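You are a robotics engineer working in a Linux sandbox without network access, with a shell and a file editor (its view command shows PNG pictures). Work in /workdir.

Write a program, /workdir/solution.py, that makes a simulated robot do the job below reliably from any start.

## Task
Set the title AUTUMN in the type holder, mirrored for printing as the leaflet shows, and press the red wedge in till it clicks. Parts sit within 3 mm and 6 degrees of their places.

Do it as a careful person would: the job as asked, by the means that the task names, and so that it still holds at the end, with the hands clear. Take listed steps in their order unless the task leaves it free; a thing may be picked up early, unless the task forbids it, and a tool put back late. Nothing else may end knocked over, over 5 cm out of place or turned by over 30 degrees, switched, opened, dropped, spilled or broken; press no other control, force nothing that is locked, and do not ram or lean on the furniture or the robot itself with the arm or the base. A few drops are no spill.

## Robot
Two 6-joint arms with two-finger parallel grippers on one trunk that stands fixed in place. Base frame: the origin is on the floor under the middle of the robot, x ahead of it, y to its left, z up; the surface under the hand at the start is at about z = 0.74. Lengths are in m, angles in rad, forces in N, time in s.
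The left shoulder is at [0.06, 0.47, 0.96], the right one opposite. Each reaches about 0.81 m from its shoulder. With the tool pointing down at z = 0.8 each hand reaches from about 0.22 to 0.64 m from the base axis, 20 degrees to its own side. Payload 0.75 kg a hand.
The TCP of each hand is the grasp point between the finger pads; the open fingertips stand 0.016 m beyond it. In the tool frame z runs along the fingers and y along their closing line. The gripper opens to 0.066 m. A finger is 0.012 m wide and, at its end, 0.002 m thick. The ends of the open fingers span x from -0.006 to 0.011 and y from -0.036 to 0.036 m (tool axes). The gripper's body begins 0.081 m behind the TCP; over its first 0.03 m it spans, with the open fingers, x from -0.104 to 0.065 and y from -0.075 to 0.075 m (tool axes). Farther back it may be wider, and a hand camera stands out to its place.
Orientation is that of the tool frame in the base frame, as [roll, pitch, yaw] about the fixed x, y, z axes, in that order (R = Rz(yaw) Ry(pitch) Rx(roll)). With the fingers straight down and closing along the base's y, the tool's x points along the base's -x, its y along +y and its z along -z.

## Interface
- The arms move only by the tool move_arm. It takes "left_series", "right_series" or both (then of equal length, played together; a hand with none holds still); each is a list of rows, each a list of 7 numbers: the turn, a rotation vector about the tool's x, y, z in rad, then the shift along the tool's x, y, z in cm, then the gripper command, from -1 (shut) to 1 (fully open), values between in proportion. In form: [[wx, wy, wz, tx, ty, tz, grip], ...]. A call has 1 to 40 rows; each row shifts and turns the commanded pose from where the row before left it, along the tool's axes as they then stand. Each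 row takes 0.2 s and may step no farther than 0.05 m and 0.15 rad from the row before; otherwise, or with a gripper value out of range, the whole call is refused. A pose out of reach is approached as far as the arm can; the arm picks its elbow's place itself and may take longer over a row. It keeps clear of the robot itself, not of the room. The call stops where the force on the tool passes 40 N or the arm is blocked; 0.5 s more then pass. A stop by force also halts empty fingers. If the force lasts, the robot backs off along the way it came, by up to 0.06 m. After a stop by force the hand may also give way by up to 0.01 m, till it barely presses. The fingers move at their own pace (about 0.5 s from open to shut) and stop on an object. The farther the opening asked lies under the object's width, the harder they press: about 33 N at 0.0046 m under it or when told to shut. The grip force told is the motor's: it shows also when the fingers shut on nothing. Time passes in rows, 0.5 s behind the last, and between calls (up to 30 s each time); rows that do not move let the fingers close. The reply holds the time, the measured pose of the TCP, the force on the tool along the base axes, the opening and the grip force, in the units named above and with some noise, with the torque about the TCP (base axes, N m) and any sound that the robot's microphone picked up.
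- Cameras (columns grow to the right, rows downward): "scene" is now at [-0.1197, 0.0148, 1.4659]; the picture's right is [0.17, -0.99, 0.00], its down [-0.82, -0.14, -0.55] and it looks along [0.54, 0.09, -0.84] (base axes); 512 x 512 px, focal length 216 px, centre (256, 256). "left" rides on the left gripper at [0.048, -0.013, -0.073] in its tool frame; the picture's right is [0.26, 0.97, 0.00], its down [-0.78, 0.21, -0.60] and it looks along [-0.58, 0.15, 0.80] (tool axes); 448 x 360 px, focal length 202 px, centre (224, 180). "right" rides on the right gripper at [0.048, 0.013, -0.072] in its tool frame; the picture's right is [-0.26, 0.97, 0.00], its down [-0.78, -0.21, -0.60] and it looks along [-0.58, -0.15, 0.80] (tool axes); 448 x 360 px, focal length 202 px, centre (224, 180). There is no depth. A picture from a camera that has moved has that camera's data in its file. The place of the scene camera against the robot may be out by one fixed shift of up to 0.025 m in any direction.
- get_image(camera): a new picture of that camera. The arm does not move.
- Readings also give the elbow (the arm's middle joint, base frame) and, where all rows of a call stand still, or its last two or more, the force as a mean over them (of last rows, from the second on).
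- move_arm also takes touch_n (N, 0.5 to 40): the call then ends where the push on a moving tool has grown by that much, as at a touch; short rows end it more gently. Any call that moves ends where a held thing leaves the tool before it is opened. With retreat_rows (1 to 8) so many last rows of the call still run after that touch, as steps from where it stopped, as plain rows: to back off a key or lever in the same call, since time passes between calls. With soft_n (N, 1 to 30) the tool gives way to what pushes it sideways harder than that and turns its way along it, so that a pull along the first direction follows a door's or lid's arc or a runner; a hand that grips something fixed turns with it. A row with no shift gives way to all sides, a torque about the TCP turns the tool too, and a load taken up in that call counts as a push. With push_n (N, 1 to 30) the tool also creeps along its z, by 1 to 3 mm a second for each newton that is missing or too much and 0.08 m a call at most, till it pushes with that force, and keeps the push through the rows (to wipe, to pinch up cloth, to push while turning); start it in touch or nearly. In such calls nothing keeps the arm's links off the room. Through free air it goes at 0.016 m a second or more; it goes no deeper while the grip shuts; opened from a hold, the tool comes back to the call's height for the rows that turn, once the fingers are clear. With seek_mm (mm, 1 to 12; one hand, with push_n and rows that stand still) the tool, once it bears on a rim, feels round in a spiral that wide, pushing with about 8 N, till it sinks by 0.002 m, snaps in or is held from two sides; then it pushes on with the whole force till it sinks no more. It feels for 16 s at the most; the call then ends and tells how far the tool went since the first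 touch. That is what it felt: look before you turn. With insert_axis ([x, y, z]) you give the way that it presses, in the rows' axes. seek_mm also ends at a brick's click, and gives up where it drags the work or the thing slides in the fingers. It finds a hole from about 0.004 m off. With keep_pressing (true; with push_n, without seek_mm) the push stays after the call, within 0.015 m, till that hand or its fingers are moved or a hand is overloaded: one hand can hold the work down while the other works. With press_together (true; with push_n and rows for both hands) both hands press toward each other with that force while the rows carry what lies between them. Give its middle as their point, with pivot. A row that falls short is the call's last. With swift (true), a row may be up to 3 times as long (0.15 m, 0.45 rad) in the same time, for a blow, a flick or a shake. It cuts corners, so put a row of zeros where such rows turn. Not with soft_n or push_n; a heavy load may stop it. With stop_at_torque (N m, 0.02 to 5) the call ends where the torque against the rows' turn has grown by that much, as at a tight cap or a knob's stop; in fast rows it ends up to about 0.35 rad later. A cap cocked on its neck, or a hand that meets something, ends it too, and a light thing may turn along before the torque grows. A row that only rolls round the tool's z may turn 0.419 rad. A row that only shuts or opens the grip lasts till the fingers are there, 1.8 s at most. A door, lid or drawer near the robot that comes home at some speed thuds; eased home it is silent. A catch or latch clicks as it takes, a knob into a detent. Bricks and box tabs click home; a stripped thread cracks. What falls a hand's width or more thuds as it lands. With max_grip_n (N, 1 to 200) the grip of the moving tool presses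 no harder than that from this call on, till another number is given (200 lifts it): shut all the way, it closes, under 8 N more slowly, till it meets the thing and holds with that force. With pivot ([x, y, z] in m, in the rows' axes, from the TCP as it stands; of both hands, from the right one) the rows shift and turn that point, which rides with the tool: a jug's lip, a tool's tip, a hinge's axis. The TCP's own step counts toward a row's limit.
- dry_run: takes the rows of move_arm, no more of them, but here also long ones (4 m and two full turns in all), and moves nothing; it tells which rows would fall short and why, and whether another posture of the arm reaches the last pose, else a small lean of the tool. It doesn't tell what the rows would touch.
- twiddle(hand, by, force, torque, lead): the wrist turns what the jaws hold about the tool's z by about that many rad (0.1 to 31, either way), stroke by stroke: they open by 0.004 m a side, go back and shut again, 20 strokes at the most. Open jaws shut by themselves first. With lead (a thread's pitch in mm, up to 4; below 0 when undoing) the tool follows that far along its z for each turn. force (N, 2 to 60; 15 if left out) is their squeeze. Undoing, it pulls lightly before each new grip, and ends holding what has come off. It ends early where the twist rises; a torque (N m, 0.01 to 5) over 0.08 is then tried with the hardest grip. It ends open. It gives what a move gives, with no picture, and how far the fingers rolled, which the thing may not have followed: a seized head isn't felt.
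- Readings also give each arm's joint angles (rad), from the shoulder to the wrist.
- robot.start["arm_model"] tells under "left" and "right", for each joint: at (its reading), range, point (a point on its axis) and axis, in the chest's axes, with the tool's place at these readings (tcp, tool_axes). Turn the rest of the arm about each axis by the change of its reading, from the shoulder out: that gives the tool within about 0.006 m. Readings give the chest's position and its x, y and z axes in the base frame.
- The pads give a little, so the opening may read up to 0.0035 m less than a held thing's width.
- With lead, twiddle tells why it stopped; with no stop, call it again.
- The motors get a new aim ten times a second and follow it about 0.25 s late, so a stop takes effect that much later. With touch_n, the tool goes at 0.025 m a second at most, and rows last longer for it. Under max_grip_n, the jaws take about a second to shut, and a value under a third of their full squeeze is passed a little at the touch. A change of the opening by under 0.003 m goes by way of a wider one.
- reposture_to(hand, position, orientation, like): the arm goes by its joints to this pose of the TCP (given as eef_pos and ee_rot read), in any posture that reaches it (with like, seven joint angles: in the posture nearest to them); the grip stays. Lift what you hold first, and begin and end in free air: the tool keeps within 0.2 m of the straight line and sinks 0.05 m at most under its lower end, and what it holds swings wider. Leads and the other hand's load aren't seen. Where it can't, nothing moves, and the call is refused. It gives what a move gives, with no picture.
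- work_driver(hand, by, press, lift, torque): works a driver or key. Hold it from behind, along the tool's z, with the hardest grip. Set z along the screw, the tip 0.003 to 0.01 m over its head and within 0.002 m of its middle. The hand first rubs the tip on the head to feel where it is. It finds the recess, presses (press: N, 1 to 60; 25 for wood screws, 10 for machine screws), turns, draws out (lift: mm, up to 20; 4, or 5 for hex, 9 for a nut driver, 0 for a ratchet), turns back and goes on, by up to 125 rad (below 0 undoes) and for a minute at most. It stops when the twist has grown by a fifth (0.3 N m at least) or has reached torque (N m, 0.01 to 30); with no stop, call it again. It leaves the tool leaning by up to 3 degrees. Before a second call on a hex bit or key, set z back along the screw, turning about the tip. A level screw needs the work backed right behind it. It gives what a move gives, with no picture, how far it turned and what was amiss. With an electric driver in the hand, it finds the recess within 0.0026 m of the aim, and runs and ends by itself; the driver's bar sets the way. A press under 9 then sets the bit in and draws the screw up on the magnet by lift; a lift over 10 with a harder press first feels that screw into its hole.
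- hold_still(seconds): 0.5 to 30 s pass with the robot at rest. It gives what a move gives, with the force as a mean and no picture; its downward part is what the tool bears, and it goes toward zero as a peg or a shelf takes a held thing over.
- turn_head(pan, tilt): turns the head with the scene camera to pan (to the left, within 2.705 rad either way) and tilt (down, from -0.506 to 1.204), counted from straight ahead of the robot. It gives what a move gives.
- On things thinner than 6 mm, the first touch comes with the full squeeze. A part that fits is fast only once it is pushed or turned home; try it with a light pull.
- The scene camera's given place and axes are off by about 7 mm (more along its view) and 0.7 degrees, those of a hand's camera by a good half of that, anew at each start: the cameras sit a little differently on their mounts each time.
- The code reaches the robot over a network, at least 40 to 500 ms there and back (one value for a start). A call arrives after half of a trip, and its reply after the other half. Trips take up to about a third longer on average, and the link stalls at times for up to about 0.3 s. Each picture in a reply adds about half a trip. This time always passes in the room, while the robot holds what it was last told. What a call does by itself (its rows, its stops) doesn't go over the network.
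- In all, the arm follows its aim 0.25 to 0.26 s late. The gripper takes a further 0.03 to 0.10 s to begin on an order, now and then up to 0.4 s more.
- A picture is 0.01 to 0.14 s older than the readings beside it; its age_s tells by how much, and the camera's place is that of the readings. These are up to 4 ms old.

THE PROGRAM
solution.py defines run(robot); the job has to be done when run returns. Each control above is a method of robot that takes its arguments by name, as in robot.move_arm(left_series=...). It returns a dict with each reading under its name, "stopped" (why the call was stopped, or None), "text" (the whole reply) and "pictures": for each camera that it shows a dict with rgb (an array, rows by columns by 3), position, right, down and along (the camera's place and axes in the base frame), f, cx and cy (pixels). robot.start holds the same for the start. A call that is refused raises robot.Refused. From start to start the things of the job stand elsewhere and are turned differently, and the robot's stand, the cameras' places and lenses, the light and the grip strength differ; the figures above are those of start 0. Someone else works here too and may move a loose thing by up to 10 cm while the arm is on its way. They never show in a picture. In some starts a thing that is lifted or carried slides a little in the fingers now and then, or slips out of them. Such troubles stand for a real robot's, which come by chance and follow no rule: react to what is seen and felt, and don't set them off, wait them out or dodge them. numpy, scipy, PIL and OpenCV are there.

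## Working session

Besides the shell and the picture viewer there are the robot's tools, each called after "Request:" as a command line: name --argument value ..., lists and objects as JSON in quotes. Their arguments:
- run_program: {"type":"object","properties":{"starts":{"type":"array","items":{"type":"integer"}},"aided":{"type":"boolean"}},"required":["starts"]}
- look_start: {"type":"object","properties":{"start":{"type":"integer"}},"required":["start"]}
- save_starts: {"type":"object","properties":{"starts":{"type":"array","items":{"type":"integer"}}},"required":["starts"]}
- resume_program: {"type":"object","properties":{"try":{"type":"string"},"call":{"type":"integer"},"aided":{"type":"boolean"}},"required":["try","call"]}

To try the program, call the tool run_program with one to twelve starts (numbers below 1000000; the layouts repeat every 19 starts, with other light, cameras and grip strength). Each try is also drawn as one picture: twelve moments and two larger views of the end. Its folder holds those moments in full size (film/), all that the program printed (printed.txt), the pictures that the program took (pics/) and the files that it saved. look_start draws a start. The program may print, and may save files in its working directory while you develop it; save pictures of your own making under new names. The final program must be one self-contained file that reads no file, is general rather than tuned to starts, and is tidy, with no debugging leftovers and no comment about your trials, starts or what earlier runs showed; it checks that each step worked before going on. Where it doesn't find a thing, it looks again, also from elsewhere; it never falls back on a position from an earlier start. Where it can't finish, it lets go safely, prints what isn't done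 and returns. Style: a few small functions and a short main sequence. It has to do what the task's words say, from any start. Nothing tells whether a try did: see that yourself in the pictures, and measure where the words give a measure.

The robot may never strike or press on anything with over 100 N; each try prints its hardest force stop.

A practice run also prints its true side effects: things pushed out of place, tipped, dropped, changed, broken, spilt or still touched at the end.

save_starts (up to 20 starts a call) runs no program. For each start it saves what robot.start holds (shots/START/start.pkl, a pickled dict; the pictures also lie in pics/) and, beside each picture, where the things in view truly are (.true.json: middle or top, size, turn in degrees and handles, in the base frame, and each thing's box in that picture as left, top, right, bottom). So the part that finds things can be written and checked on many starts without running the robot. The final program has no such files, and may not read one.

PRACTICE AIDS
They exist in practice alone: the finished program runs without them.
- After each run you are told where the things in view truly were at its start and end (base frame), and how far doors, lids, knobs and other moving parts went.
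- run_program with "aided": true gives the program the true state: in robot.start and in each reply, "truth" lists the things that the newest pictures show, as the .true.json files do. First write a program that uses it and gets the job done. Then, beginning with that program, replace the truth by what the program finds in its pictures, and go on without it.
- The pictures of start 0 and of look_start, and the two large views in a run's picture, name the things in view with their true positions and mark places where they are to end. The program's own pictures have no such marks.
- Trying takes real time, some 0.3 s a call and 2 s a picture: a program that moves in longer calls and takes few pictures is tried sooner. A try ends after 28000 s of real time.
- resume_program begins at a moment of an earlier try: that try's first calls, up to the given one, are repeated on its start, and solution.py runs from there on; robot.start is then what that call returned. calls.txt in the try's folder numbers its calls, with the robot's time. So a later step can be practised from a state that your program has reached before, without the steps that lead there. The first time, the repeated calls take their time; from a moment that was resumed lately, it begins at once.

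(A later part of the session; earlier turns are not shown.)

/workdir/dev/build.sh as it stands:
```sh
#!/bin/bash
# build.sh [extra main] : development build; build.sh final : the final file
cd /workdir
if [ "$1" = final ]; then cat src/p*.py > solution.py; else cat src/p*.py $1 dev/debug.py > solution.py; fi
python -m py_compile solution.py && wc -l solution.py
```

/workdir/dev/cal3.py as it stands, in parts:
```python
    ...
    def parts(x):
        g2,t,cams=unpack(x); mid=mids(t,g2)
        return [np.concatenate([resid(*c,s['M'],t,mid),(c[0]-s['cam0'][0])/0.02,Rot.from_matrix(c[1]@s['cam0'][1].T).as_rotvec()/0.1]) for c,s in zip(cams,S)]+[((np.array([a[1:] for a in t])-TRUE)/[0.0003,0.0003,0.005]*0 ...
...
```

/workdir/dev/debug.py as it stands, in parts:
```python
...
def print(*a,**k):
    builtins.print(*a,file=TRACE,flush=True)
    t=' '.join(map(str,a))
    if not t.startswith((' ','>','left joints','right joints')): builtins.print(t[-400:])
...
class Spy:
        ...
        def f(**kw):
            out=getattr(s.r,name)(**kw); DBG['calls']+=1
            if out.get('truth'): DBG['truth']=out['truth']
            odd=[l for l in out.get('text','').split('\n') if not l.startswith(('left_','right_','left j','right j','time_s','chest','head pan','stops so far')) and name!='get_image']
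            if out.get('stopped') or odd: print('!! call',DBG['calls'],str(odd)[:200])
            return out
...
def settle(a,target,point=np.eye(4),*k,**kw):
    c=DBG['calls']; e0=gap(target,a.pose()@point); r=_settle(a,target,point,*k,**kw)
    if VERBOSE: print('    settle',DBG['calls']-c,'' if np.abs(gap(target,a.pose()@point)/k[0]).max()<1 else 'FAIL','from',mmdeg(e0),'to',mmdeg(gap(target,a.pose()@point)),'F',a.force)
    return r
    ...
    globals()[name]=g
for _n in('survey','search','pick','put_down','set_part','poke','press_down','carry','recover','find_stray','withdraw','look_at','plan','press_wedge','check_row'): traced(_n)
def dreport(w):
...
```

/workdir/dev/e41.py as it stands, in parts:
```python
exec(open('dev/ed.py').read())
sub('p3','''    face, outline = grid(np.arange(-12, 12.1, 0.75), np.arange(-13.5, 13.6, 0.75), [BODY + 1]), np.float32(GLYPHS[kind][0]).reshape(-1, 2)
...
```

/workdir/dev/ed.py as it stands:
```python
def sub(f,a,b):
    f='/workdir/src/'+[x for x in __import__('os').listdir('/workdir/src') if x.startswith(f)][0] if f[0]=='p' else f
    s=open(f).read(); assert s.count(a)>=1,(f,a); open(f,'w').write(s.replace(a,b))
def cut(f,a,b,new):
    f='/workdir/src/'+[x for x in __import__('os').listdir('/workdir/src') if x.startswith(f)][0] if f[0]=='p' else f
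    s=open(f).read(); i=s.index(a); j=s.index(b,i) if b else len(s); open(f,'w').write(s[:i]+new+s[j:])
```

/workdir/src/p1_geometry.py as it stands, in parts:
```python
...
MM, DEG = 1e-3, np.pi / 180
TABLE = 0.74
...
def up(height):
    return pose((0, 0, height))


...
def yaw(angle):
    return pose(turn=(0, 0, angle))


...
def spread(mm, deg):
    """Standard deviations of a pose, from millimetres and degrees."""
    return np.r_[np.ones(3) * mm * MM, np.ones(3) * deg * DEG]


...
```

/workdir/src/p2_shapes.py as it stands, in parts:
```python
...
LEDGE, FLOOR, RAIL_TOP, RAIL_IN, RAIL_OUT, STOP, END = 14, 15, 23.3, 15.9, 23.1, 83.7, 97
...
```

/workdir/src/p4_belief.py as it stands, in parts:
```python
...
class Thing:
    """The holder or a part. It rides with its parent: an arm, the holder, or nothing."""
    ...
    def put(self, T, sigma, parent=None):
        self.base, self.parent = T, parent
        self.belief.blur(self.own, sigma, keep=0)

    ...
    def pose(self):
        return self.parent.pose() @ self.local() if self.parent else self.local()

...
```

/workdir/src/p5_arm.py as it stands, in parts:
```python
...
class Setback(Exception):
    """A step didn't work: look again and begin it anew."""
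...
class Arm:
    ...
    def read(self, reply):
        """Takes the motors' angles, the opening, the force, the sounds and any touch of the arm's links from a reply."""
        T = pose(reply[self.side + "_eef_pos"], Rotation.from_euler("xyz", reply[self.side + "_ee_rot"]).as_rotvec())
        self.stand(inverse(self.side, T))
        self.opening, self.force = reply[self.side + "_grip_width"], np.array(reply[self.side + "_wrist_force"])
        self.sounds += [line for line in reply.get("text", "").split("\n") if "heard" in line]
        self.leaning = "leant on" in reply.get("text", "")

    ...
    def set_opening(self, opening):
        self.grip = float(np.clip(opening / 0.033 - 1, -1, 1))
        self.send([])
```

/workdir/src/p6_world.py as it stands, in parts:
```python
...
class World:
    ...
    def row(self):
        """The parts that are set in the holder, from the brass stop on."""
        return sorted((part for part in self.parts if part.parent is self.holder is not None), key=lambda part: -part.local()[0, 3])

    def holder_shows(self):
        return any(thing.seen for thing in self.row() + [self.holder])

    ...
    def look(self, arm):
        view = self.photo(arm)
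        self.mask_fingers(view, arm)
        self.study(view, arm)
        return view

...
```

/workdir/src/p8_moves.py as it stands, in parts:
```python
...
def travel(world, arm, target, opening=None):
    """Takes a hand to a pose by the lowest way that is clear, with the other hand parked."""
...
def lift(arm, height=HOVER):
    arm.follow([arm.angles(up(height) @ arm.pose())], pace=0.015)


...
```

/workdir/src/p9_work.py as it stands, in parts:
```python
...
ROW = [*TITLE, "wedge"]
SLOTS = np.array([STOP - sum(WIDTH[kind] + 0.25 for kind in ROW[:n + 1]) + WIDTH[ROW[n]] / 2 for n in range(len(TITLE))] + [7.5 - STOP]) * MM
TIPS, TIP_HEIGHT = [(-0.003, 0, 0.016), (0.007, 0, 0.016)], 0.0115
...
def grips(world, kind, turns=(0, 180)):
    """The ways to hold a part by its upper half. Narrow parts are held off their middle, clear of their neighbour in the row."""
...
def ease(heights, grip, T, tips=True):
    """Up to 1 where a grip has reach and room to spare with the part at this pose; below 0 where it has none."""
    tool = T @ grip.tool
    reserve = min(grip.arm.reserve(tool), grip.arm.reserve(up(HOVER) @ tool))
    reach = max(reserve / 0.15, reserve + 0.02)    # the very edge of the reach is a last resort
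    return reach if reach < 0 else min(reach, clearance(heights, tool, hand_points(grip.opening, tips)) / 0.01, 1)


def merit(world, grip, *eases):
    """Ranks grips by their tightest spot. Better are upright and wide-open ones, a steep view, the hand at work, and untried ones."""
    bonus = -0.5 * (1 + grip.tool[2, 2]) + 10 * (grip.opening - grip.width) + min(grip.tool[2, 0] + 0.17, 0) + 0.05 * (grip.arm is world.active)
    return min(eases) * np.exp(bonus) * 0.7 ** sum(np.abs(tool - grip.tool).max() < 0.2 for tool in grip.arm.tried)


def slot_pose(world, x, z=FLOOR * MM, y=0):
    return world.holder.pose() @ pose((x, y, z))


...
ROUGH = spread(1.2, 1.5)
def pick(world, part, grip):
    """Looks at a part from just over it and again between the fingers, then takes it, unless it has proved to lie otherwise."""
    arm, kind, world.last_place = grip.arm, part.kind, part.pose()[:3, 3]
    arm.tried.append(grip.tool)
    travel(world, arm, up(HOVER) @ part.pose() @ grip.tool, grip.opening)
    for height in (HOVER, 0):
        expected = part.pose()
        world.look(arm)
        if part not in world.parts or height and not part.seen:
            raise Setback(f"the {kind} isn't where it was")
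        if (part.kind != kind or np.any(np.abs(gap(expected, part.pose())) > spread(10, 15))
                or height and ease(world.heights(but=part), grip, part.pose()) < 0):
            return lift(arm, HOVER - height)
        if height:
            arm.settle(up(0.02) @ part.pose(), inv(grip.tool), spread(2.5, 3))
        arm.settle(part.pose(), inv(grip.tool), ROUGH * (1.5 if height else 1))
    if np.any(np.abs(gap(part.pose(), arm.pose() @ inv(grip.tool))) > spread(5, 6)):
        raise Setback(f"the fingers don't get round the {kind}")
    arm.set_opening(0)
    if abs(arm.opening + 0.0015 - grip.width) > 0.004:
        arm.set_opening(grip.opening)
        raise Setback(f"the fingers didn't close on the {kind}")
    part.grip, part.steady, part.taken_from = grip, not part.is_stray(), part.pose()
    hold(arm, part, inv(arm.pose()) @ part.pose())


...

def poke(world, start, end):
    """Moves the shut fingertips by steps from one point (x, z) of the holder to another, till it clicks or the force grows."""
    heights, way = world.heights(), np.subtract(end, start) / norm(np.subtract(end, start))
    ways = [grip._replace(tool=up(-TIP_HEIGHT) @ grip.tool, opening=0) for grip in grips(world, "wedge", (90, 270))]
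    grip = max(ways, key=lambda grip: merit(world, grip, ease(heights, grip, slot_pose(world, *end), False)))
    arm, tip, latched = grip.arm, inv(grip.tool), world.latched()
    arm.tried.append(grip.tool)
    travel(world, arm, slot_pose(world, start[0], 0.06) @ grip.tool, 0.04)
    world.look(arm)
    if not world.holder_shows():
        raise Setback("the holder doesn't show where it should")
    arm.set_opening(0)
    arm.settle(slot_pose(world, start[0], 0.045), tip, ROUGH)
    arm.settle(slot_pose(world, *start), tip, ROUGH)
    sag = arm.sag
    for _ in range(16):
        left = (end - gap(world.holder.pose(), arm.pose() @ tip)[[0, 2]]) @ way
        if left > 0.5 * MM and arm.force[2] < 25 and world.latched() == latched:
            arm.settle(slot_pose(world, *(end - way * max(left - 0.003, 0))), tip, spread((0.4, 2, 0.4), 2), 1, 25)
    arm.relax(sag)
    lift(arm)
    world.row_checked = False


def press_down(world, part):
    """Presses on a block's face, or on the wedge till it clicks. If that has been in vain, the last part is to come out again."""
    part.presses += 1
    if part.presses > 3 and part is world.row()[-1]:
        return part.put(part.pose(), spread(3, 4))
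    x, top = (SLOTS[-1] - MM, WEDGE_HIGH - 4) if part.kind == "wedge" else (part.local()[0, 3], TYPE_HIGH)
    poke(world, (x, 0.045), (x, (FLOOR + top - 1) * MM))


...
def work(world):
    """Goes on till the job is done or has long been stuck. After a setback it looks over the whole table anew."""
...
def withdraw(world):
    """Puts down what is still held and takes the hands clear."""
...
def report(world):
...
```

View /workdir/dev/o.png

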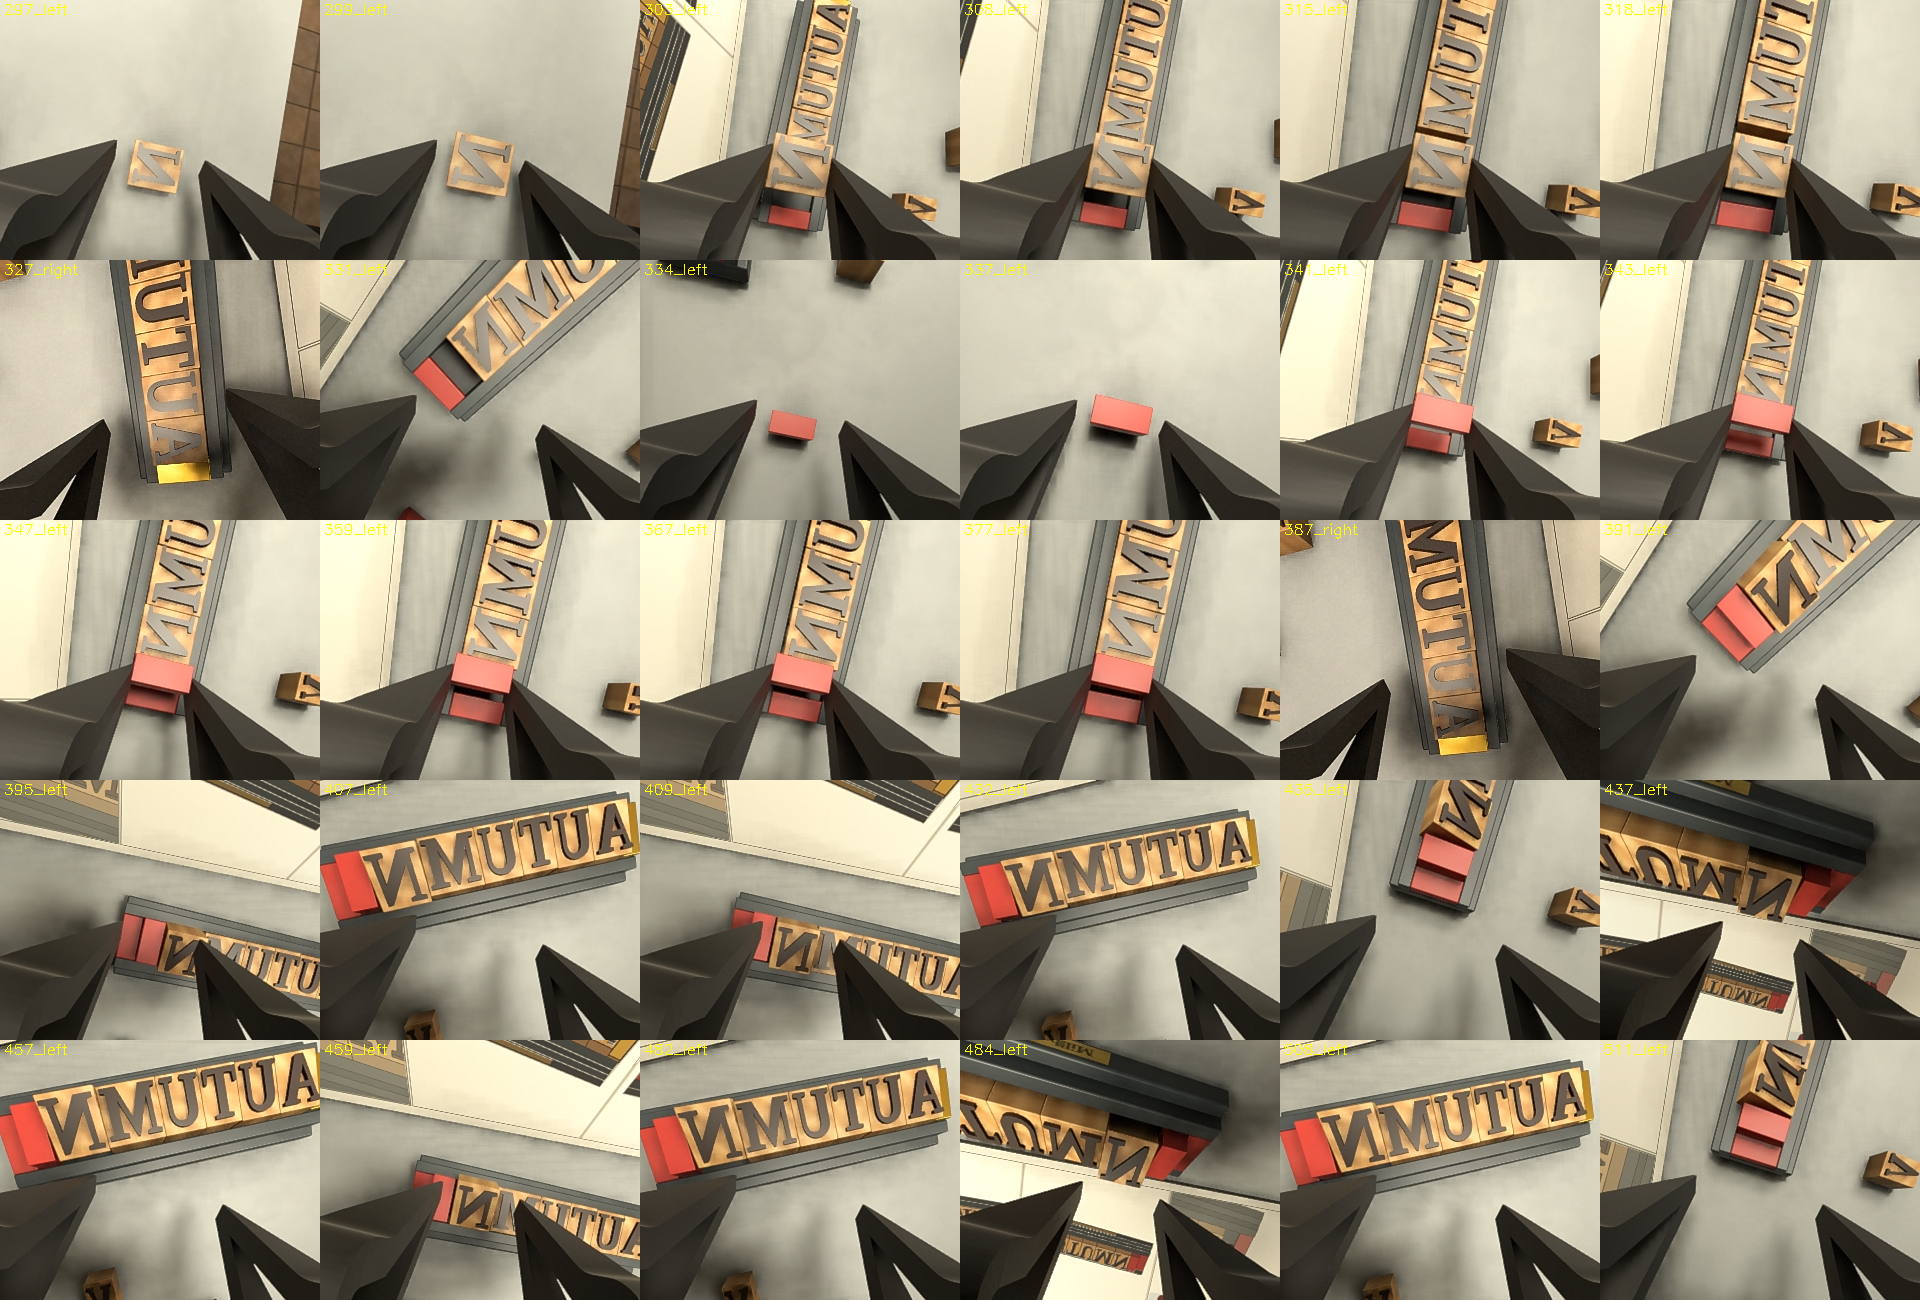

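View /workdir/dev/last_041.png

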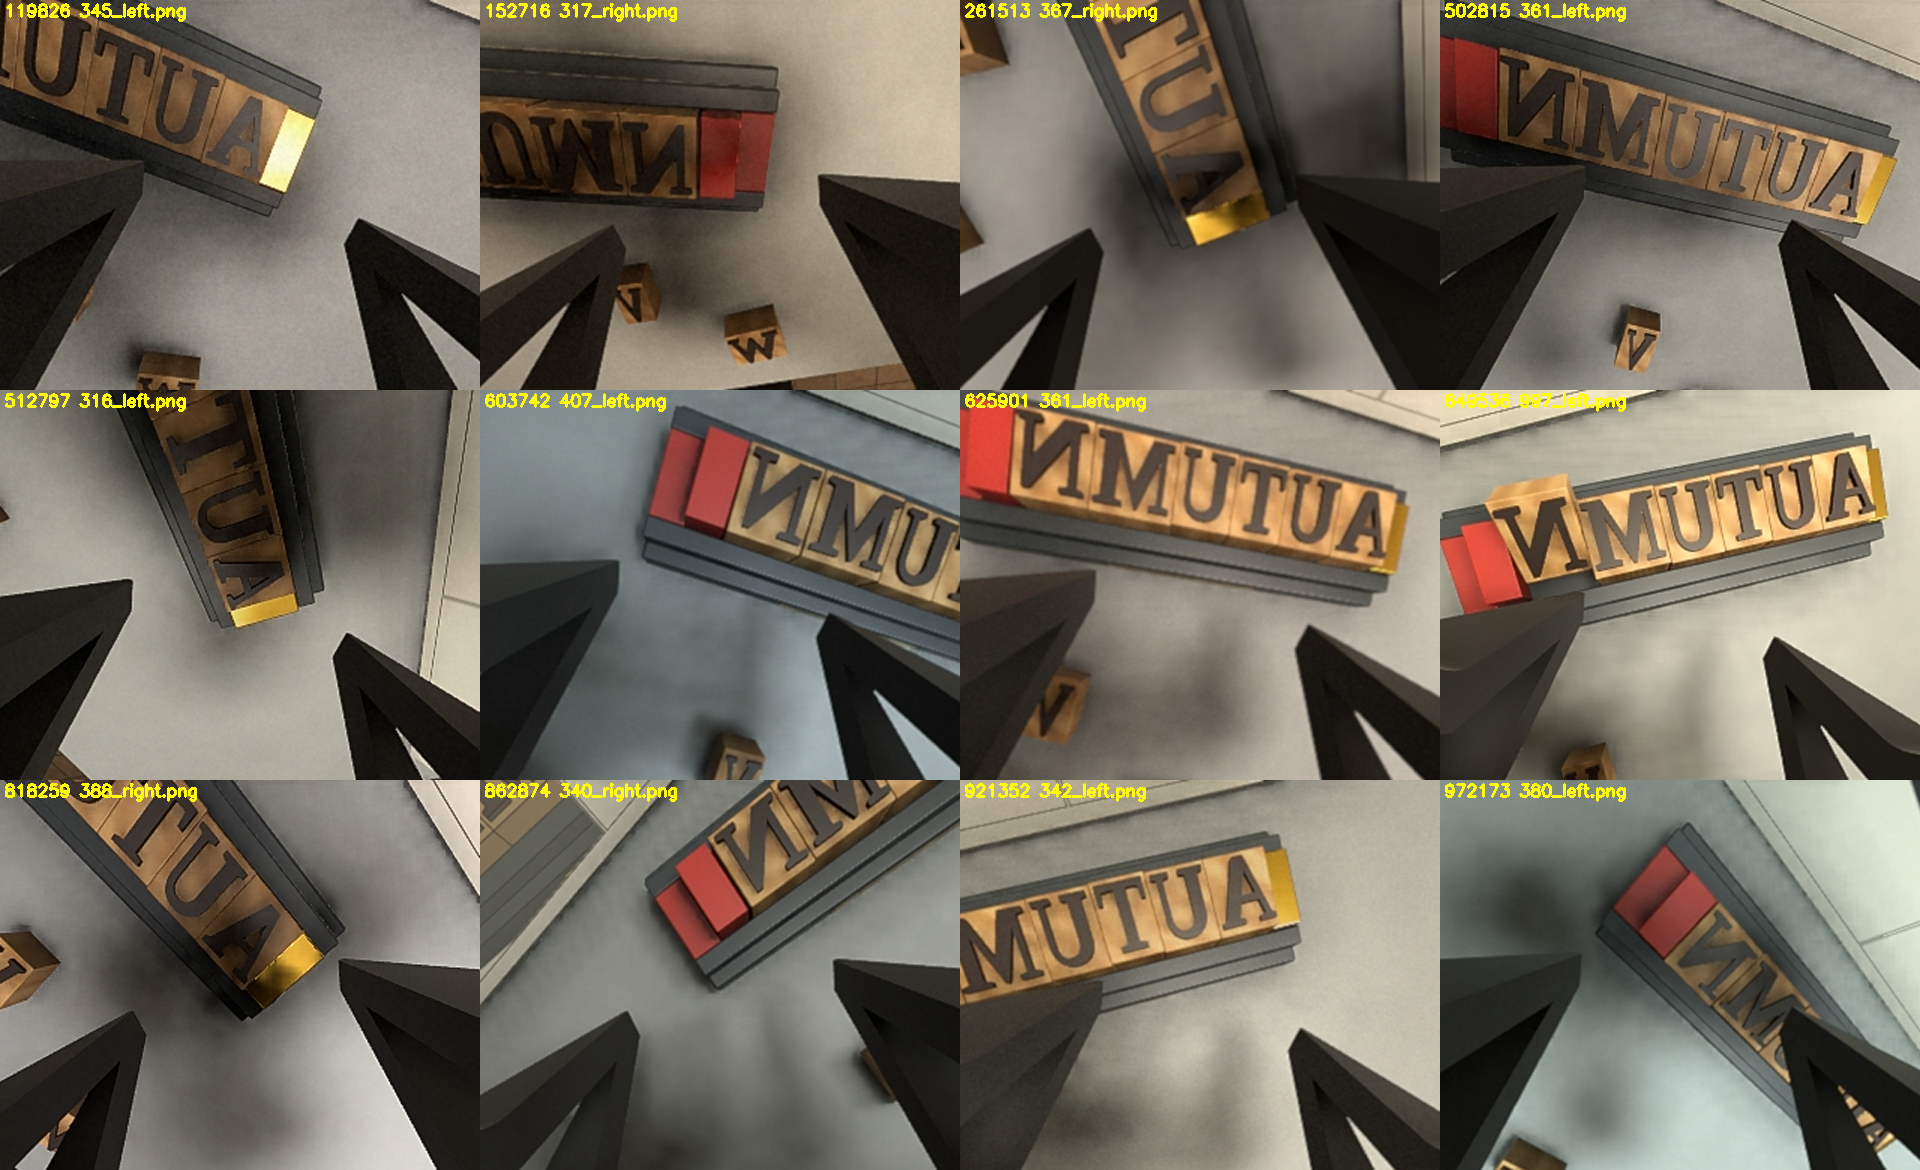

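View /workdir/dev/leaf041.png

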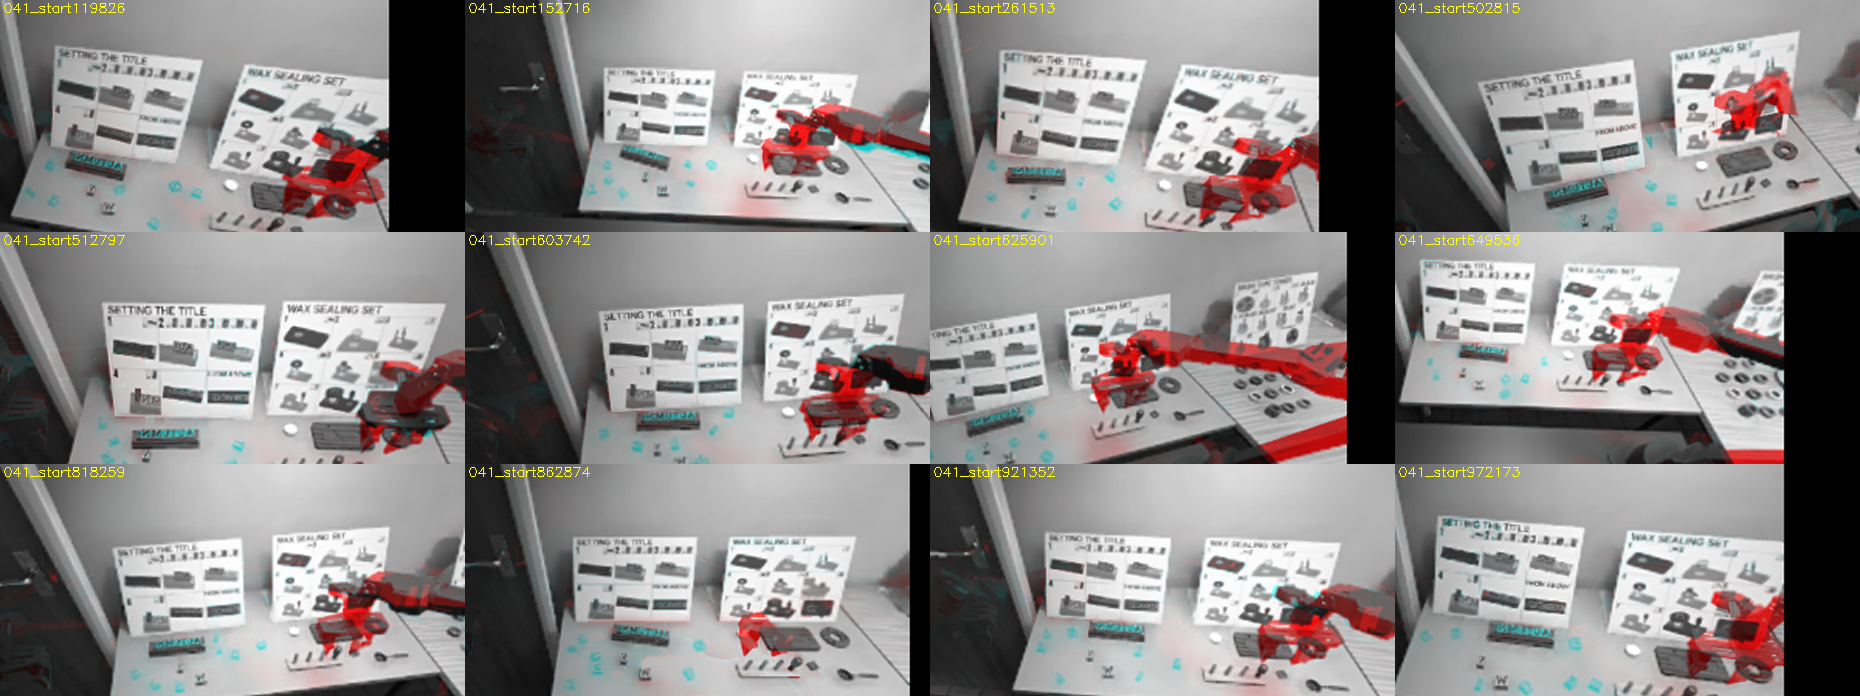

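```bash
cd /workdir; python - <<'E'
exec(open('dev/ed.py').read())
cut('p9','def poke(world, start, end):','    arm.set_opening(0)\n    arm.settle(slot_pose(world, start[0], 0.045)','''def come_over(world, ways, target, x, opening):
    """Of these grips takes the best for a target, and looks at the holder from over x. Gives the arm and the grip's point in its tool."""
    heights = world.heights()
    grip = max(ways, key=lambda grip: merit(world, grip, ease(heights, grip, target, False)))
    grip.arm.tried.append(grip.tool)
    travel(world, grip.arm, slot_pose(world, x, 0.06) @ grip.tool, opening)
    world.look(grip.arm)
    if not world.holder_shows():
        raise Setback("the holder doesn't show where it should")
    return grip.arm, inv(grip.tool)


def poke(world, start, end):
    """Moves the shut fingertips by steps from one point (x, z) of the holder to another, till it clicks or the force grows."""
    way, latched = np.subtract(end, start) / norm(np.subtract(end, start)), world.latched()
    ways = [grip._replace(tool=up(-TIP_HEIGHT) @ grip.tool, opening=0) for grip in grips(world, "wedge", (90, 270))]
    arm, tip = come_over(world, ways, slot_pose(world, *end), start[0], 0.04)
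''')
cut('p9','def press_down(world, part):','    x, top = (SLOTS[-1] - MM','''def square_up(world, part):
    """Shuts the fingers once on a part in the row: if it lies with one end on a rail, that end slides back in."""
    x, opening = SLOTS[world.row().index(part)], 0.062
    ways = [grip._replace(opening=opening) for grip in grips(world, part.kind)]
    arm, point = come_over(world, ways, slot_pose(world, x), x, opening)
    for z in (0.035, (FLOOR + 2) * MM):
        arm.settle(slot_pose(world, x, z), point, ROUGH)
    arm.set_opening(0)
    arm.set_opening(opening)
    lift(arm)
    world.row_checked = False


def press_down(world, part):
    """Presses on a block's face, or on the wedge till it clicks. If that has been in vain, squares the part up in between;
    if that doesn't help either, the last part is to come out again."""
    part.presses += 1
    if part.presses > 5 and part is world.row()[-1]:
        return part.put(part.pose(), spread(3, 4))
    if part.presses % 2 == 0:
        return square_up(world, part)
''')
E
diff src_bak11/p9*.py src/p9*.py
cat > dev/m_tilt.py <<'E'

_advance=advance
def advance(world):
    if max(p.presses for p in world.parts)>=5: raise KeyError('enough')
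    _advance(world)
def run(robot):
    world = World(robot); world.active=world.arms[0]
    world.holder=Thing(world.belief,'holder',pose((0.534,-0.035,TABLE))@yaw(-95*DEG))
    for kind,x in zip(ROW,SLOTS):
        part=Thing(world.belief,kind,np.eye(4)); part.put(pose((x,0,FLOOR*MM)),spread(1,1),world.holder); world.parts.append(part)
    world.row_checked=False
    work(world); withdraw(world); report(world)
E
sed -i "s/'poke','press_down'/'poke','square_up','press_down'/" dev/debug.py; dev/build.sh dev/m_tilt.py
python - <<'E'
import glob,os
d='/workdir/runs/041_start649536'
fs=[os.path.basename(f) for f in sorted(glob.glob(d+'/pics/*.png'),key=lambda f:int(os.path.basename(f).split('_')[0])) if 'scene' not in f and not os.path.basename(f).startswith('000')]
calls=[l.split()[0] for l in open(d+'/calls.txt') if 'get_image' in l]
print(len(fs),len(calls),[(f,c) for f,c in zip(fs,calls) if 370<int(f.split('_')[0])<440])
E
```

```text
239a240,251
> def come_over(world, ways, target, x, opening):
>     """Of these grips takes the best for a target, and looks at the holder from over x. Gives the arm and the grip's point in its tool."""
>     heights = world.heights()
>     grip = max(ways, key=lambda grip: merit(world, grip, ease(heights, grip, target, False)))
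>     grip.arm.tried.append(grip.tool)
>     travel(world, grip.arm, slot_pose(world, x, 0.06) @ grip.tool, opening)
>     world.look(grip.arm)
>     if not world.holder_shows():
>         raise Setback("the holder doesn't show where it should")
>     return grip.arm, inv(grip.tool)
> 
> 
242c254
<     heights, way = world.heights(), np.subtract(end, start) / norm(np.subtract(end, start))
---
>     way, latched = np.subtract(end, start) / norm(np.subtract(end, start)), world.latched()
244,250c256
<     grip = max(ways, key=lambda grip: merit(world, grip, ease(heights, grip, slot_pose(world, *end), False)))
<     arm, tip, latched = grip.arm, inv(grip.tool), world.latched()
<     arm.tried.append(grip.tool)
<     travel(world, arm, slot_pose(world, start[0], 0.06) @ grip.tool, 0.04)
<     world.look(arm)
<     if not world.holder_shows():
<         raise Setback("the holder doesn't show where it should")
---
>     arm, tip = come_over(world, ways, slot_pose(world, *end), start[0], 0.04)
263a270,282
> def square_up(world, part):
>     """Shuts the fingers once on a part in the row: if it lies with one end on a rail, that end slides back in."""
>     x, opening = SLOTS[world.row().index(part)], 0.062
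>     ways = [grip._replace(opening=opening) for grip in grips(world, part.kind)]
>     arm, point = come_over(world, ways, slot_pose(world, x), x, opening)
>     for z in (0.035, (FLOOR + 2) * MM):
>         arm.settle(slot_pose(world, x, z), point, ROUGH)
>     arm.set_opening(0)
>     arm.set_opening(opening)
>     lift(arm)
>     world.row_checked = False
> 
> 
265c284,285
<     """Presses on a block's face, or on the wedge till it clicks. If that has been in vain, the last part is to come out again."""
---
>     """Presses on a block's face, or on the wedge till it clicks. If that has been in vain, squares the part up in between;
>     if that doesn't help either, the last part is to come out again."""
267c287
<     if part.presses > 3 and part is world.row()[-1]:
---
>     if part.presses > 5 and part is world.row()[-1]:
268a289,290
>     if part.presses % 2 == 0:
>         return square_up(world, part)
1770 solution.py
253 253 [('377_left.png', '336'), ('387_right.png', '345'), ('391_left.png', '349'), ('395_left.png', '352'), ('407_left.png', '364'), ('409_left.png', '366'), ('432_left.png', '388'), ('435_left.png', '391'), ('437_left.png', '393')]
```

```bash
cd /workdir; md5sum solution.py dev/final_v3.py; ls runs | tail -20; cat dev/build.sh; cat dev/m_tilt.py
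```

```text
8d5527f9e9a5a5ed5e91623f59ca9fa2  solution.py
e401a2f2f61a405db3e8f8e6e64ceaf4  dev/final_v3.py
039_start720609
039_start836546
039_start839533
039_start968817
040_start18998
040_start2006
040_start2025
040_start681285
041_start119826
041_start152716
041_start261513
041_start502815
041_start512797
041_start603742
041_start625901
041_start649536
041_start818259
041_start862874
041_start921352
041_start972173
#!/bin/bash
# build.sh [extra main] : development build; build.sh final : the final file
cd /workdir
if [ "$1" = final ]; then cat src/p*.py > solution.py; else cat src/p*.py $1 dev/debug.py > solution.py; fi
python -m py_compile solution.py && wc -l solution.py

_advance=advance
def advance(world):
    if max(p.presses for p in world.parts)>=5: raise KeyError('enough')
    _advance(world)
def run(robot):
    world = World(robot); world.active=world.arms[0]
    world.holder=Thing(world.belief,'holder',pose((0.534,-0.035,TABLE))@yaw(-95*DEG))
    for kind,x in zip(ROW,SLOTS):
        part=Thing(world.belief,kind,np.eye(4)); part.put(pose((x,0,FLOOR*MM)),spread(1,1),world.holder); world.parts.append(part)
    world.row_checked=False
    work(world); withdraw(world); report(world)
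```

```bash
cd /workdir; cat src/p*.py > /tmp/cur.py; diff dev/final_v3.py /tmp/cur.py; wc -l /tmp/cur.py; ls src
```

```text
1462a1463,1474
> def come_over(world, ways, target, x, opening):
>     """Of these grips takes the best for a target, and looks at the holder from over x. Gives the arm and the grip's point in its tool."""
>     heights = world.heights()
>     grip = max(ways, key=lambda grip: merit(world, grip, ease(heights, grip, target, False)))
>     grip.arm.tried.append(grip.tool)
>     travel(world, grip.arm, slot_pose(world, x, 0.06) @ grip.tool, opening)
>     world.look(grip.arm)
>     if not world.holder_shows():
>         raise Setback("the holder doesn't show where it should")
>     return grip.arm, inv(grip.tool)
> 
> 
1465c1477
<     heights, way = world.heights(), np.subtract(end, start) / norm(np.subtract(end, start))
---
>     way, latched = np.subtract(end, start) / norm(np.subtract(end, start)), world.latched()
1467,1473c1479
<     grip = max(ways, key=lambda grip: merit(world, grip, ease(heights, grip, slot_pose(world, *end), False)))
<     arm, tip, latched = grip.arm, inv(grip.tool), world.latched()
<     arm.tried.append(grip.tool)
<     travel(world, arm, slot_pose(world, start[0], 0.06) @ grip.tool, 0.04)
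<     world.look(arm)
<     if not world.holder_shows():
<         raise Setback("the holder doesn't show where it should")
---
>     arm, tip = come_over(world, ways, slot_pose(world, *end), start[0], 0.04)
1486a1493,1505
> def square_up(world, part):
>     """Shuts the fingers once on a part in the row: if it lies with one end on a rail, that end slides back in."""
>     x, opening = SLOTS[world.row().index(part)], 0.062
>     ways = [grip._replace(opening=opening) for grip in grips(world, part.kind)]
>     arm, point = come_over(world, ways, slot_pose(world, x), x, opening)
>     for z in (0.035, (FLOOR + 2) * MM):
>         arm.settle(slot_pose(world, x, z), point, ROUGH)
>     arm.set_opening(0)
>     arm.set_opening(opening)
>     lift(arm)
>     world.row_checked = False
> 
> 
1488c1507,1508
<     """Presses on a block's face, or on the wedge till it clicks. If that has been in vain, the last part is to come out again."""
---
>     """Presses on a block's face, or on the wedge till it clicks. If that has been in vain, squares the part up in between;
>     if that doesn't help either, the last part is to come out again."""
1490c1510
<     if part.presses > 3 and part is world.row()[-1]:
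---
>     if part.presses > 5 and part is world.row()[-1]:
1491a1512,1513
>     if part.presses % 2 == 0:
>         return square_up(world, part)
1631 /tmp/cur.py
p1_geometry.py
p2_shapes.py
p3_vision.py
p4_belief.py
p5_arm.py
p6_world.py
p7_room.py
p8_moves.py
p9_work.py
```

```bash
cd /workdir; sed -n 1440,1631p /tmp/cur.py; sed -n 335,365p runs/041_start649536/calls.txt
```

```text
    """Where the row ends along the holder."""
    return min([STOP * MM] + [part.local()[0, 3] - WIDTH[part.kind] * MM / 2 for part in world.row()])


def set_part(world, part, index):
    """Brings the held part over the holder; from there puts it in clear of the row, slides it up to it and lets go."""
    arm, half, is_block = part.parent, WIDTH[part.kind] * MM / 2, part.kind != "wedge"
    x = max(row_end(world) - half - 0.007, SLOTS[-1] - 0.8 * MM)
    if norm(gap(slot_pose(world, x, 0.053), part.pose())[:3]) > 0.018:
        return carry(world, part, slot_pose(world, x, 0.053))
    sag = enter(world, part, x)
    x = SLOTS[index]
    arm.settle(slot_pose(world, x, (FLOOR + 2 - is_block) * MM), part.local(), spread((0.7, 1.2, 1.5), 1.5), 5)
    caught = arm.force[2] > 12 and gap(world.holder.pose(), part.pose())[2] > (RAIL_TOP - 3.5) * MM
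    arm.relax(sag)
    if caught:
        raise Setback(f"the {part.kind} is caught on a rail")
    x = gap(world.holder.pose(), part.pose())[0]
    release(part, 0.04)
    part.put(pose((x, 0, FLOOR * MM)), spread(1, 1), world.holder)
    world.row_checked = False


def come_over(world, ways, target, x, opening):
    """Of these grips takes the best for a target, and looks at the holder from over x. Gives the arm and the grip's point in its tool."""
    heights = world.heights()
    grip = max(ways, key=lambda grip: merit(world, grip, ease(heights, grip, target, False)))
    grip.arm.tried.append(grip.tool)
    travel(world, grip.arm, slot_pose(world, x, 0.06) @ grip.tool, opening)
    world.look(grip.arm)
    if not world.holder_shows():
        raise Setback("the holder doesn't show where it should")
    return grip.arm, inv(grip.tool)


def poke(world, start, end):
    """Moves the shut fingertips by steps from one point (x, z) of the holder to another, till it clicks or the force grows."""
    way, latched = np.subtract(end, start) / norm(np.subtract(end, start)), world.latched()
    ways = [grip._replace(tool=up(-TIP_HEIGHT) @ grip.tool, opening=0) for grip in grips(world, "wedge", (90, 270))]
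    arm, tip = come_over(world, ways, slot_pose(world, *end), start[0], 0.04)
    arm.set_opening(0)
    arm.settle(slot_pose(world, start[0], 0.045), tip, ROUGH)
    arm.settle(slot_pose(world, *start), tip, ROUGH)
    sag = arm.sag
    for _ in range(16):
        left = (end - gap(world.holder.pose(), arm.pose() @ tip)[[0, 2]]) @ way
        if left > 0.5 * MM and arm.force[2] < 25 and world.latched() == latched:
            arm.settle(slot_pose(world, *(end - way * max(left - 0.003, 0))), tip, spread((0.4, 2, 0.4), 2), 1, 25)
    arm.relax(sag)
    lift(arm)
    world.row_checked = False


def square_up(world, part):
    """Shuts the fingers once on a part in the row: if it lies with one end on a rail, that end slides back in."""
    x, opening = SLOTS[world.row().index(part)], 0.062
    ways = [grip._replace(opening=opening) for grip in grips(world, part.kind)]
    arm, point = come_over(world, ways, slot_pose(world, x), x, opening)
    for z in (0.035, (FLOOR + 2) * MM):
        arm.settle(slot_pose(world, x, z), point, ROUGH)
    arm.set_opening(0)
    arm.set_opening(opening)
    lift(arm)
    world.row_checked = False


def press_down(world, part):
    """Presses on a block's face, or on the wedge till it clicks. If that has been in vain, squares the part up in between;
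    if that doesn't help either, the last part is to come out again."""
    part.presses += 1
    if part.presses > 5 and part is world.row()[-1]:
        return part.put(part.pose(), spread(3, 4))
    if part.presses % 2 == 0:
        return square_up(world, part)
    x, top = (SLOTS[-1] - MM, WEDGE_HIGH - 4) if part.kind == "wedge" else (part.local()[0, 3], TYPE_HIGH)
    poke(world, (x, 0.045), (x, (FLOOR + top - 1) * MM))


def look_at_row(world):
    """Measures the row from above, from up to three places. Gives the parts that don't show."""
    unseen = world.row()
    world.belief.blur(world.holder.own, spread((1.5, 1.5, 0), (0, 0, 0.7)))
    for vary in range(3):
        for part in unseen:
            if part.kind == "wedge":
                part.put(pose((SLOTS[-1], 0, FLOOR * MM)), spread((1, 0.7, 1.5), 2), world.holder)
            else:
                part.put(part.local(), spread((2, 0.7, 1), 2) * (1 + vary), world.holder)
        if unseen and look_at(world, np.mean([part.pose()[:3, 3] for part in unseen], axis=0), vary):
            unseen = [part for part in unseen if not part.seen]
    return unseen


def check_row(world):
    """Presses down what stands proud or doesn't show, and pushes up what has stayed behind."""
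    unseen, row = look_at_row(world), world.row()
    for part in row[:len(TITLE) if world.latched() else None]:
        miss = gap(pose((0, 0, (FLOOR + (part.kind == "wedge")) * MM)), part.local())
        if part in unseen or miss[2] > 2.5 * MM or norm(miss[3:]) > 7 * DEG:
            return press_down(world, part)
    if 0 < len(row) <= len(TITLE):
        home = SLOTS[len(row) - 1] - WIDTH[row[-1].kind] * MM / 2
        if row_end(world) < home - 0.003:
            return poke(world, (row_end(world) - 0.01, 0.031), (home - 0.004, 0.031))
    world.row_checked = True


# ---------------------------------------------------------------- the job

def advance(world):
    """Does the next thing: checks the row, presses the wedge, or finds, takes, moves or sets the part for the first empty slot."""
    index, held = len(world.row()), world.held()
    if not held and not world.row_checked:
        return check_row(world)
    if index == len(ROW):
        return press_down(world, world.row()[-1])
    kind = ROW[index]
    if not held and len(world.loose(kind)) < ROW[index:].count(kind):
        return search(world, kind)
    setting = setting_grips(world, index)
    if not held:
        return pick(world, *plan(world, kind, setting))
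    if held[0].steady and setting_ease(world, world.heights(), held[0].grip, index) > 0.4 * max(value for value, _ in setting):
        return set_part(world, held[0], index)
    put_down(world, held[0], setting)


def recover(world):
    """Lifts the hand. A part that has left the fingers is forgotten, and one that is loose in them is put down."""
    world.row_checked = False
    for part in world.held():
        if part.parent.opening < part.grip.width - 0.006:
            world.lose(part)
    lift(world.active)
    for part in world.held():
        if not part.steady:
            put_down(world, part)


def is_done(world):
    return len(world.row()) == len(ROW) and world.latched() and world.row_checked


def work(world):
    """Goes on till the job is done or has long been stuck. After a setback it looks over the whole table anew."""
    furthest, stuck, fresh = 0, 0, False
    while not is_done(world) and stuck < 70:
        try:
            if not fresh:
                if world.setbacks:
                    recover(world)
                survey(world)
                for part in world.held():
                    part.steady = False
            fresh = True
            advance(world)
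        except TROUBLES as trouble:
            print(f"Setback: {trouble}.")
            fresh, world.setbacks, stuck = False, world.setbacks + 1, stuck + 4
        stuck += 1
        if len(world.row()) > furthest:
            furthest, stuck = len(world.row()), 0
            for arm in world.arms:
                arm.tried.clear()


def withdraw(world):
    """Puts down what is still held and takes the hands clear."""
    for _ in range(4):
        with contextlib.suppress(*TROUBLES):
            for part in world.held():
                put_down(world, part)
            if not world.held():
                park(world, world.active)
                return


def report(world):
    missing = ROW[len(world.row()):]
    if is_done(world):
        print(f"{TITLE} is set and the wedge has clicked in.")
    elif missing:
        print(f"Not done: still to be set: {', '.join(missing)}; the wedge isn't pressed in.")
    else:
        print("Not done: " + ("the row doesn't show as seated." if world.latched() else "the wedge hasn't clicked in."))


def run(robot):
    world = World(robot)
    work(world)
    withdraw(world)
    report(world)
335 660.4 s move_arm
336 660.6 s get_image
337 662.5 s move_arm
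338 663.5 s move_arm
339 664.4 s move_arm
340 666.0 s move_arm
341 667.4 s move_arm
342 669.2 s move_arm
343 677.7 s move_arm
344 685.5 s move_arm
345 685.6 s get_image
346 693.9 s move_arm
347 702.6 s move_arm
348 703.5 s move_arm
349 703.6 s get_image
350 712.7 s move_arm
351 714.9 s move_arm
352 715.0 s get_image
353 716.4 s move_arm
354 718.0 s move_arm
355 719.0 s move_arm
356 720.1 s move_arm
357 720.9 s move_arm
358 722.3 s move_arm
359 723.8 s move_arm
360 725.0 s move_arm
361 726.2 s move_arm
362 728.0 s move_arm
363 731.5 s move_arm
364 731.6 s get_image
365 736.3 s move_arm
```

Request:
resume_program --try "041_start649536" --call 349 --aided true

```text
start 649536: the program ran to its end; ended at 1035 s after 145 calls; force stops 0; side effects: none; picture: runs/042_start649536/film.png
truly, at the start (base frame, m): type holder middle [0.534, -0.026, 0.753], turned -95.0 degrees; letter-a type block middle [0.504, 0.122, 0.752], turned -136.0 degrees; letter-u type block middle [0.342, -0.11, 0.752], turned -156.0 degrees; letter-t type block middle [0.502, -0.275, 0.752], turned -94.0 degrees; letter-u type block middle [0.416, 0.146, 0.752], turned -80.0 degrees; letter-m type block middle [0.416, -0.191, 0.752], turned 70.0 degrees; letter-n type block middle [0.41, -0.115, 0.752], turned -139.0 degrees; locking wedge middle [0.48, 0.177, 0.75], turned 81.0 degrees; letter-v type block middle [0.431, 0.045, 0.752], turned -95.0 degrees; letter-w type block middle [0.376, -0.017, 0.752], turned -86.0 degrees; stove pillar middle [0.396, -0.331, 0.773], turned -90.0 degrees; stove pillar middle [0.396, -0.377, 0.773], turned -90.0 degrees; stove pillar middle [0.396, -0.423, 0.773], turned -90.0 degrees; pillar rack middle [0.396, -0.4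, 0.746], turned -90.0 degrees; type leaflet middle [0.695, 0.005, 0.873], turned -90.0 degrees; seal handle middle [0.396, -0.469, 0.777], turned -90.0 degrees
truly, at the end (base frame, m): type holder middle [0.531, -0.033, 0.753], turned -94.0 degrees; letter-a type block middle [0.526, -0.103, 0.766], turned -94.0 degrees; letter-u type block middle [0.527, -0.079, 0.766], turned -94.0 degrees; letter-t type block middle [0.53, -0.057, 0.766], turned -94.0 degrees; letter-u type block middle [0.531, -0.035, 0.766], turned -94.0 degrees; letter-m type block middle [0.533, -0.008, 0.766], turned -94.0 degrees; letter-n type block middle [0.538, 0.02, 0.77], turned -94.0 degrees; locking wedge middle [0.537, 0.043, 0.765], turned 86.0 degrees; letter-v type block middle [0.431, 0.045, 0.752], turned -95.0 degrees; type leaflet middle [0.695, 0.005, 0.873], turned -90.0 degrees; letter-w type block middle [0.376, -0.017, 0.752], turned -86.0 degrees; stove pillar middle [0.396, -0.331, 0.773], turned -90.0 degrees; stove pillar middle [0.396, -0.377, 0.773], turned -90.0 degrees; stove pillar middle [0.396, -0.423, 0.773], turned -90.0 degrees; seal handle middle [0.396, -0.469, 0.777], turned -90.0 degrees; pillar rack middle [0.396, -0.4, 0.746], turned -90.0 degrees
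fingers left call 9 [0.6 -3.3 -5.9 0.0 -0.0 0.4] measured
fingers right call 18 [-3.0 0.4 -9.3 0.1 -0.1 0.3] measured
^^^^^^^^^
  File "solution.py", line 1643, in run
    work(world); withdraw(world); report(world)
    ~~~~^^^^^^^
  File "solution.py", line 1595, in work
    advance(world)
    ~~~~~~~^^^^^^^
  File "solution.py", line 1635, in advance
    if max(p.presses for p in world.parts)>=5: raise KeyError('enough')
                                               ^^^^^^^^^^^^^^^^^^^^^^^^
KeyError: 'enough'

latched False row AUTUMNw done: calls 145 looks 21 real 523s
```

```bash
cd /workdir; cat runs/042_start649536/printed.txt | head -80; ls runs/042_start649536/pics | head -60; ls runs/042_start649536/film
```

```text
fingers left call 9 [0.6 -3.3 -5.9 0.0 -0.0 0.4] measured
fingers right call 18 [-3.0 0.4 -9.3 0.1 -0.1 0.3] measured
^^^^^^^^^
  File "solution.py", line 1643, in run
    work(world); withdraw(world); report(world)
    ~~~~^^^^^^^
  File "solution.py", line 1595, in work
    advance(world)
    ~~~~~~~^^^^^^^
  File "solution.py", line 1635, in advance
    if max(p.presses for p in world.parts)>=5: raise KeyError('enough')
                                               ^^^^^^^^^^^^^^^^^^^^^^^^
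KeyError: 'enough'

latched False row AUTUMNw done: calls 145 looks 21 real 523s
392_left.json
392_left.png
395_left.json
395_left.png
398_left.json
398_left.png
400_left.json
400_left.png
402_left.json
402_left.png
405_right.json
405_right.png
407_right.json
407_right.png
409_right.json
409_right.png
411_right.json
411_right.png
414_right.json
414_right.png
418_left.json
418_left.png
421_left.json
421_left.png
445_left.json
445_left.png
448_left.json
448_left.png
464_right.json
464_right.png
469_left.json
469_left.png
472_left.json
472_left.png
503_left.json
503_left.png
506_left.json
506_left.png
517_right.json
517_right.png
522_left.json
522_left.png
525_left.json
525_left.png
00_0s.png
01_25s.png
02_85s.png
03_123s.png
04_157s.png
05_241s.png
06_302s.png
07_422s.png
08_536s.png
09_678s.png
10_932s.png
11_1035s.png
```

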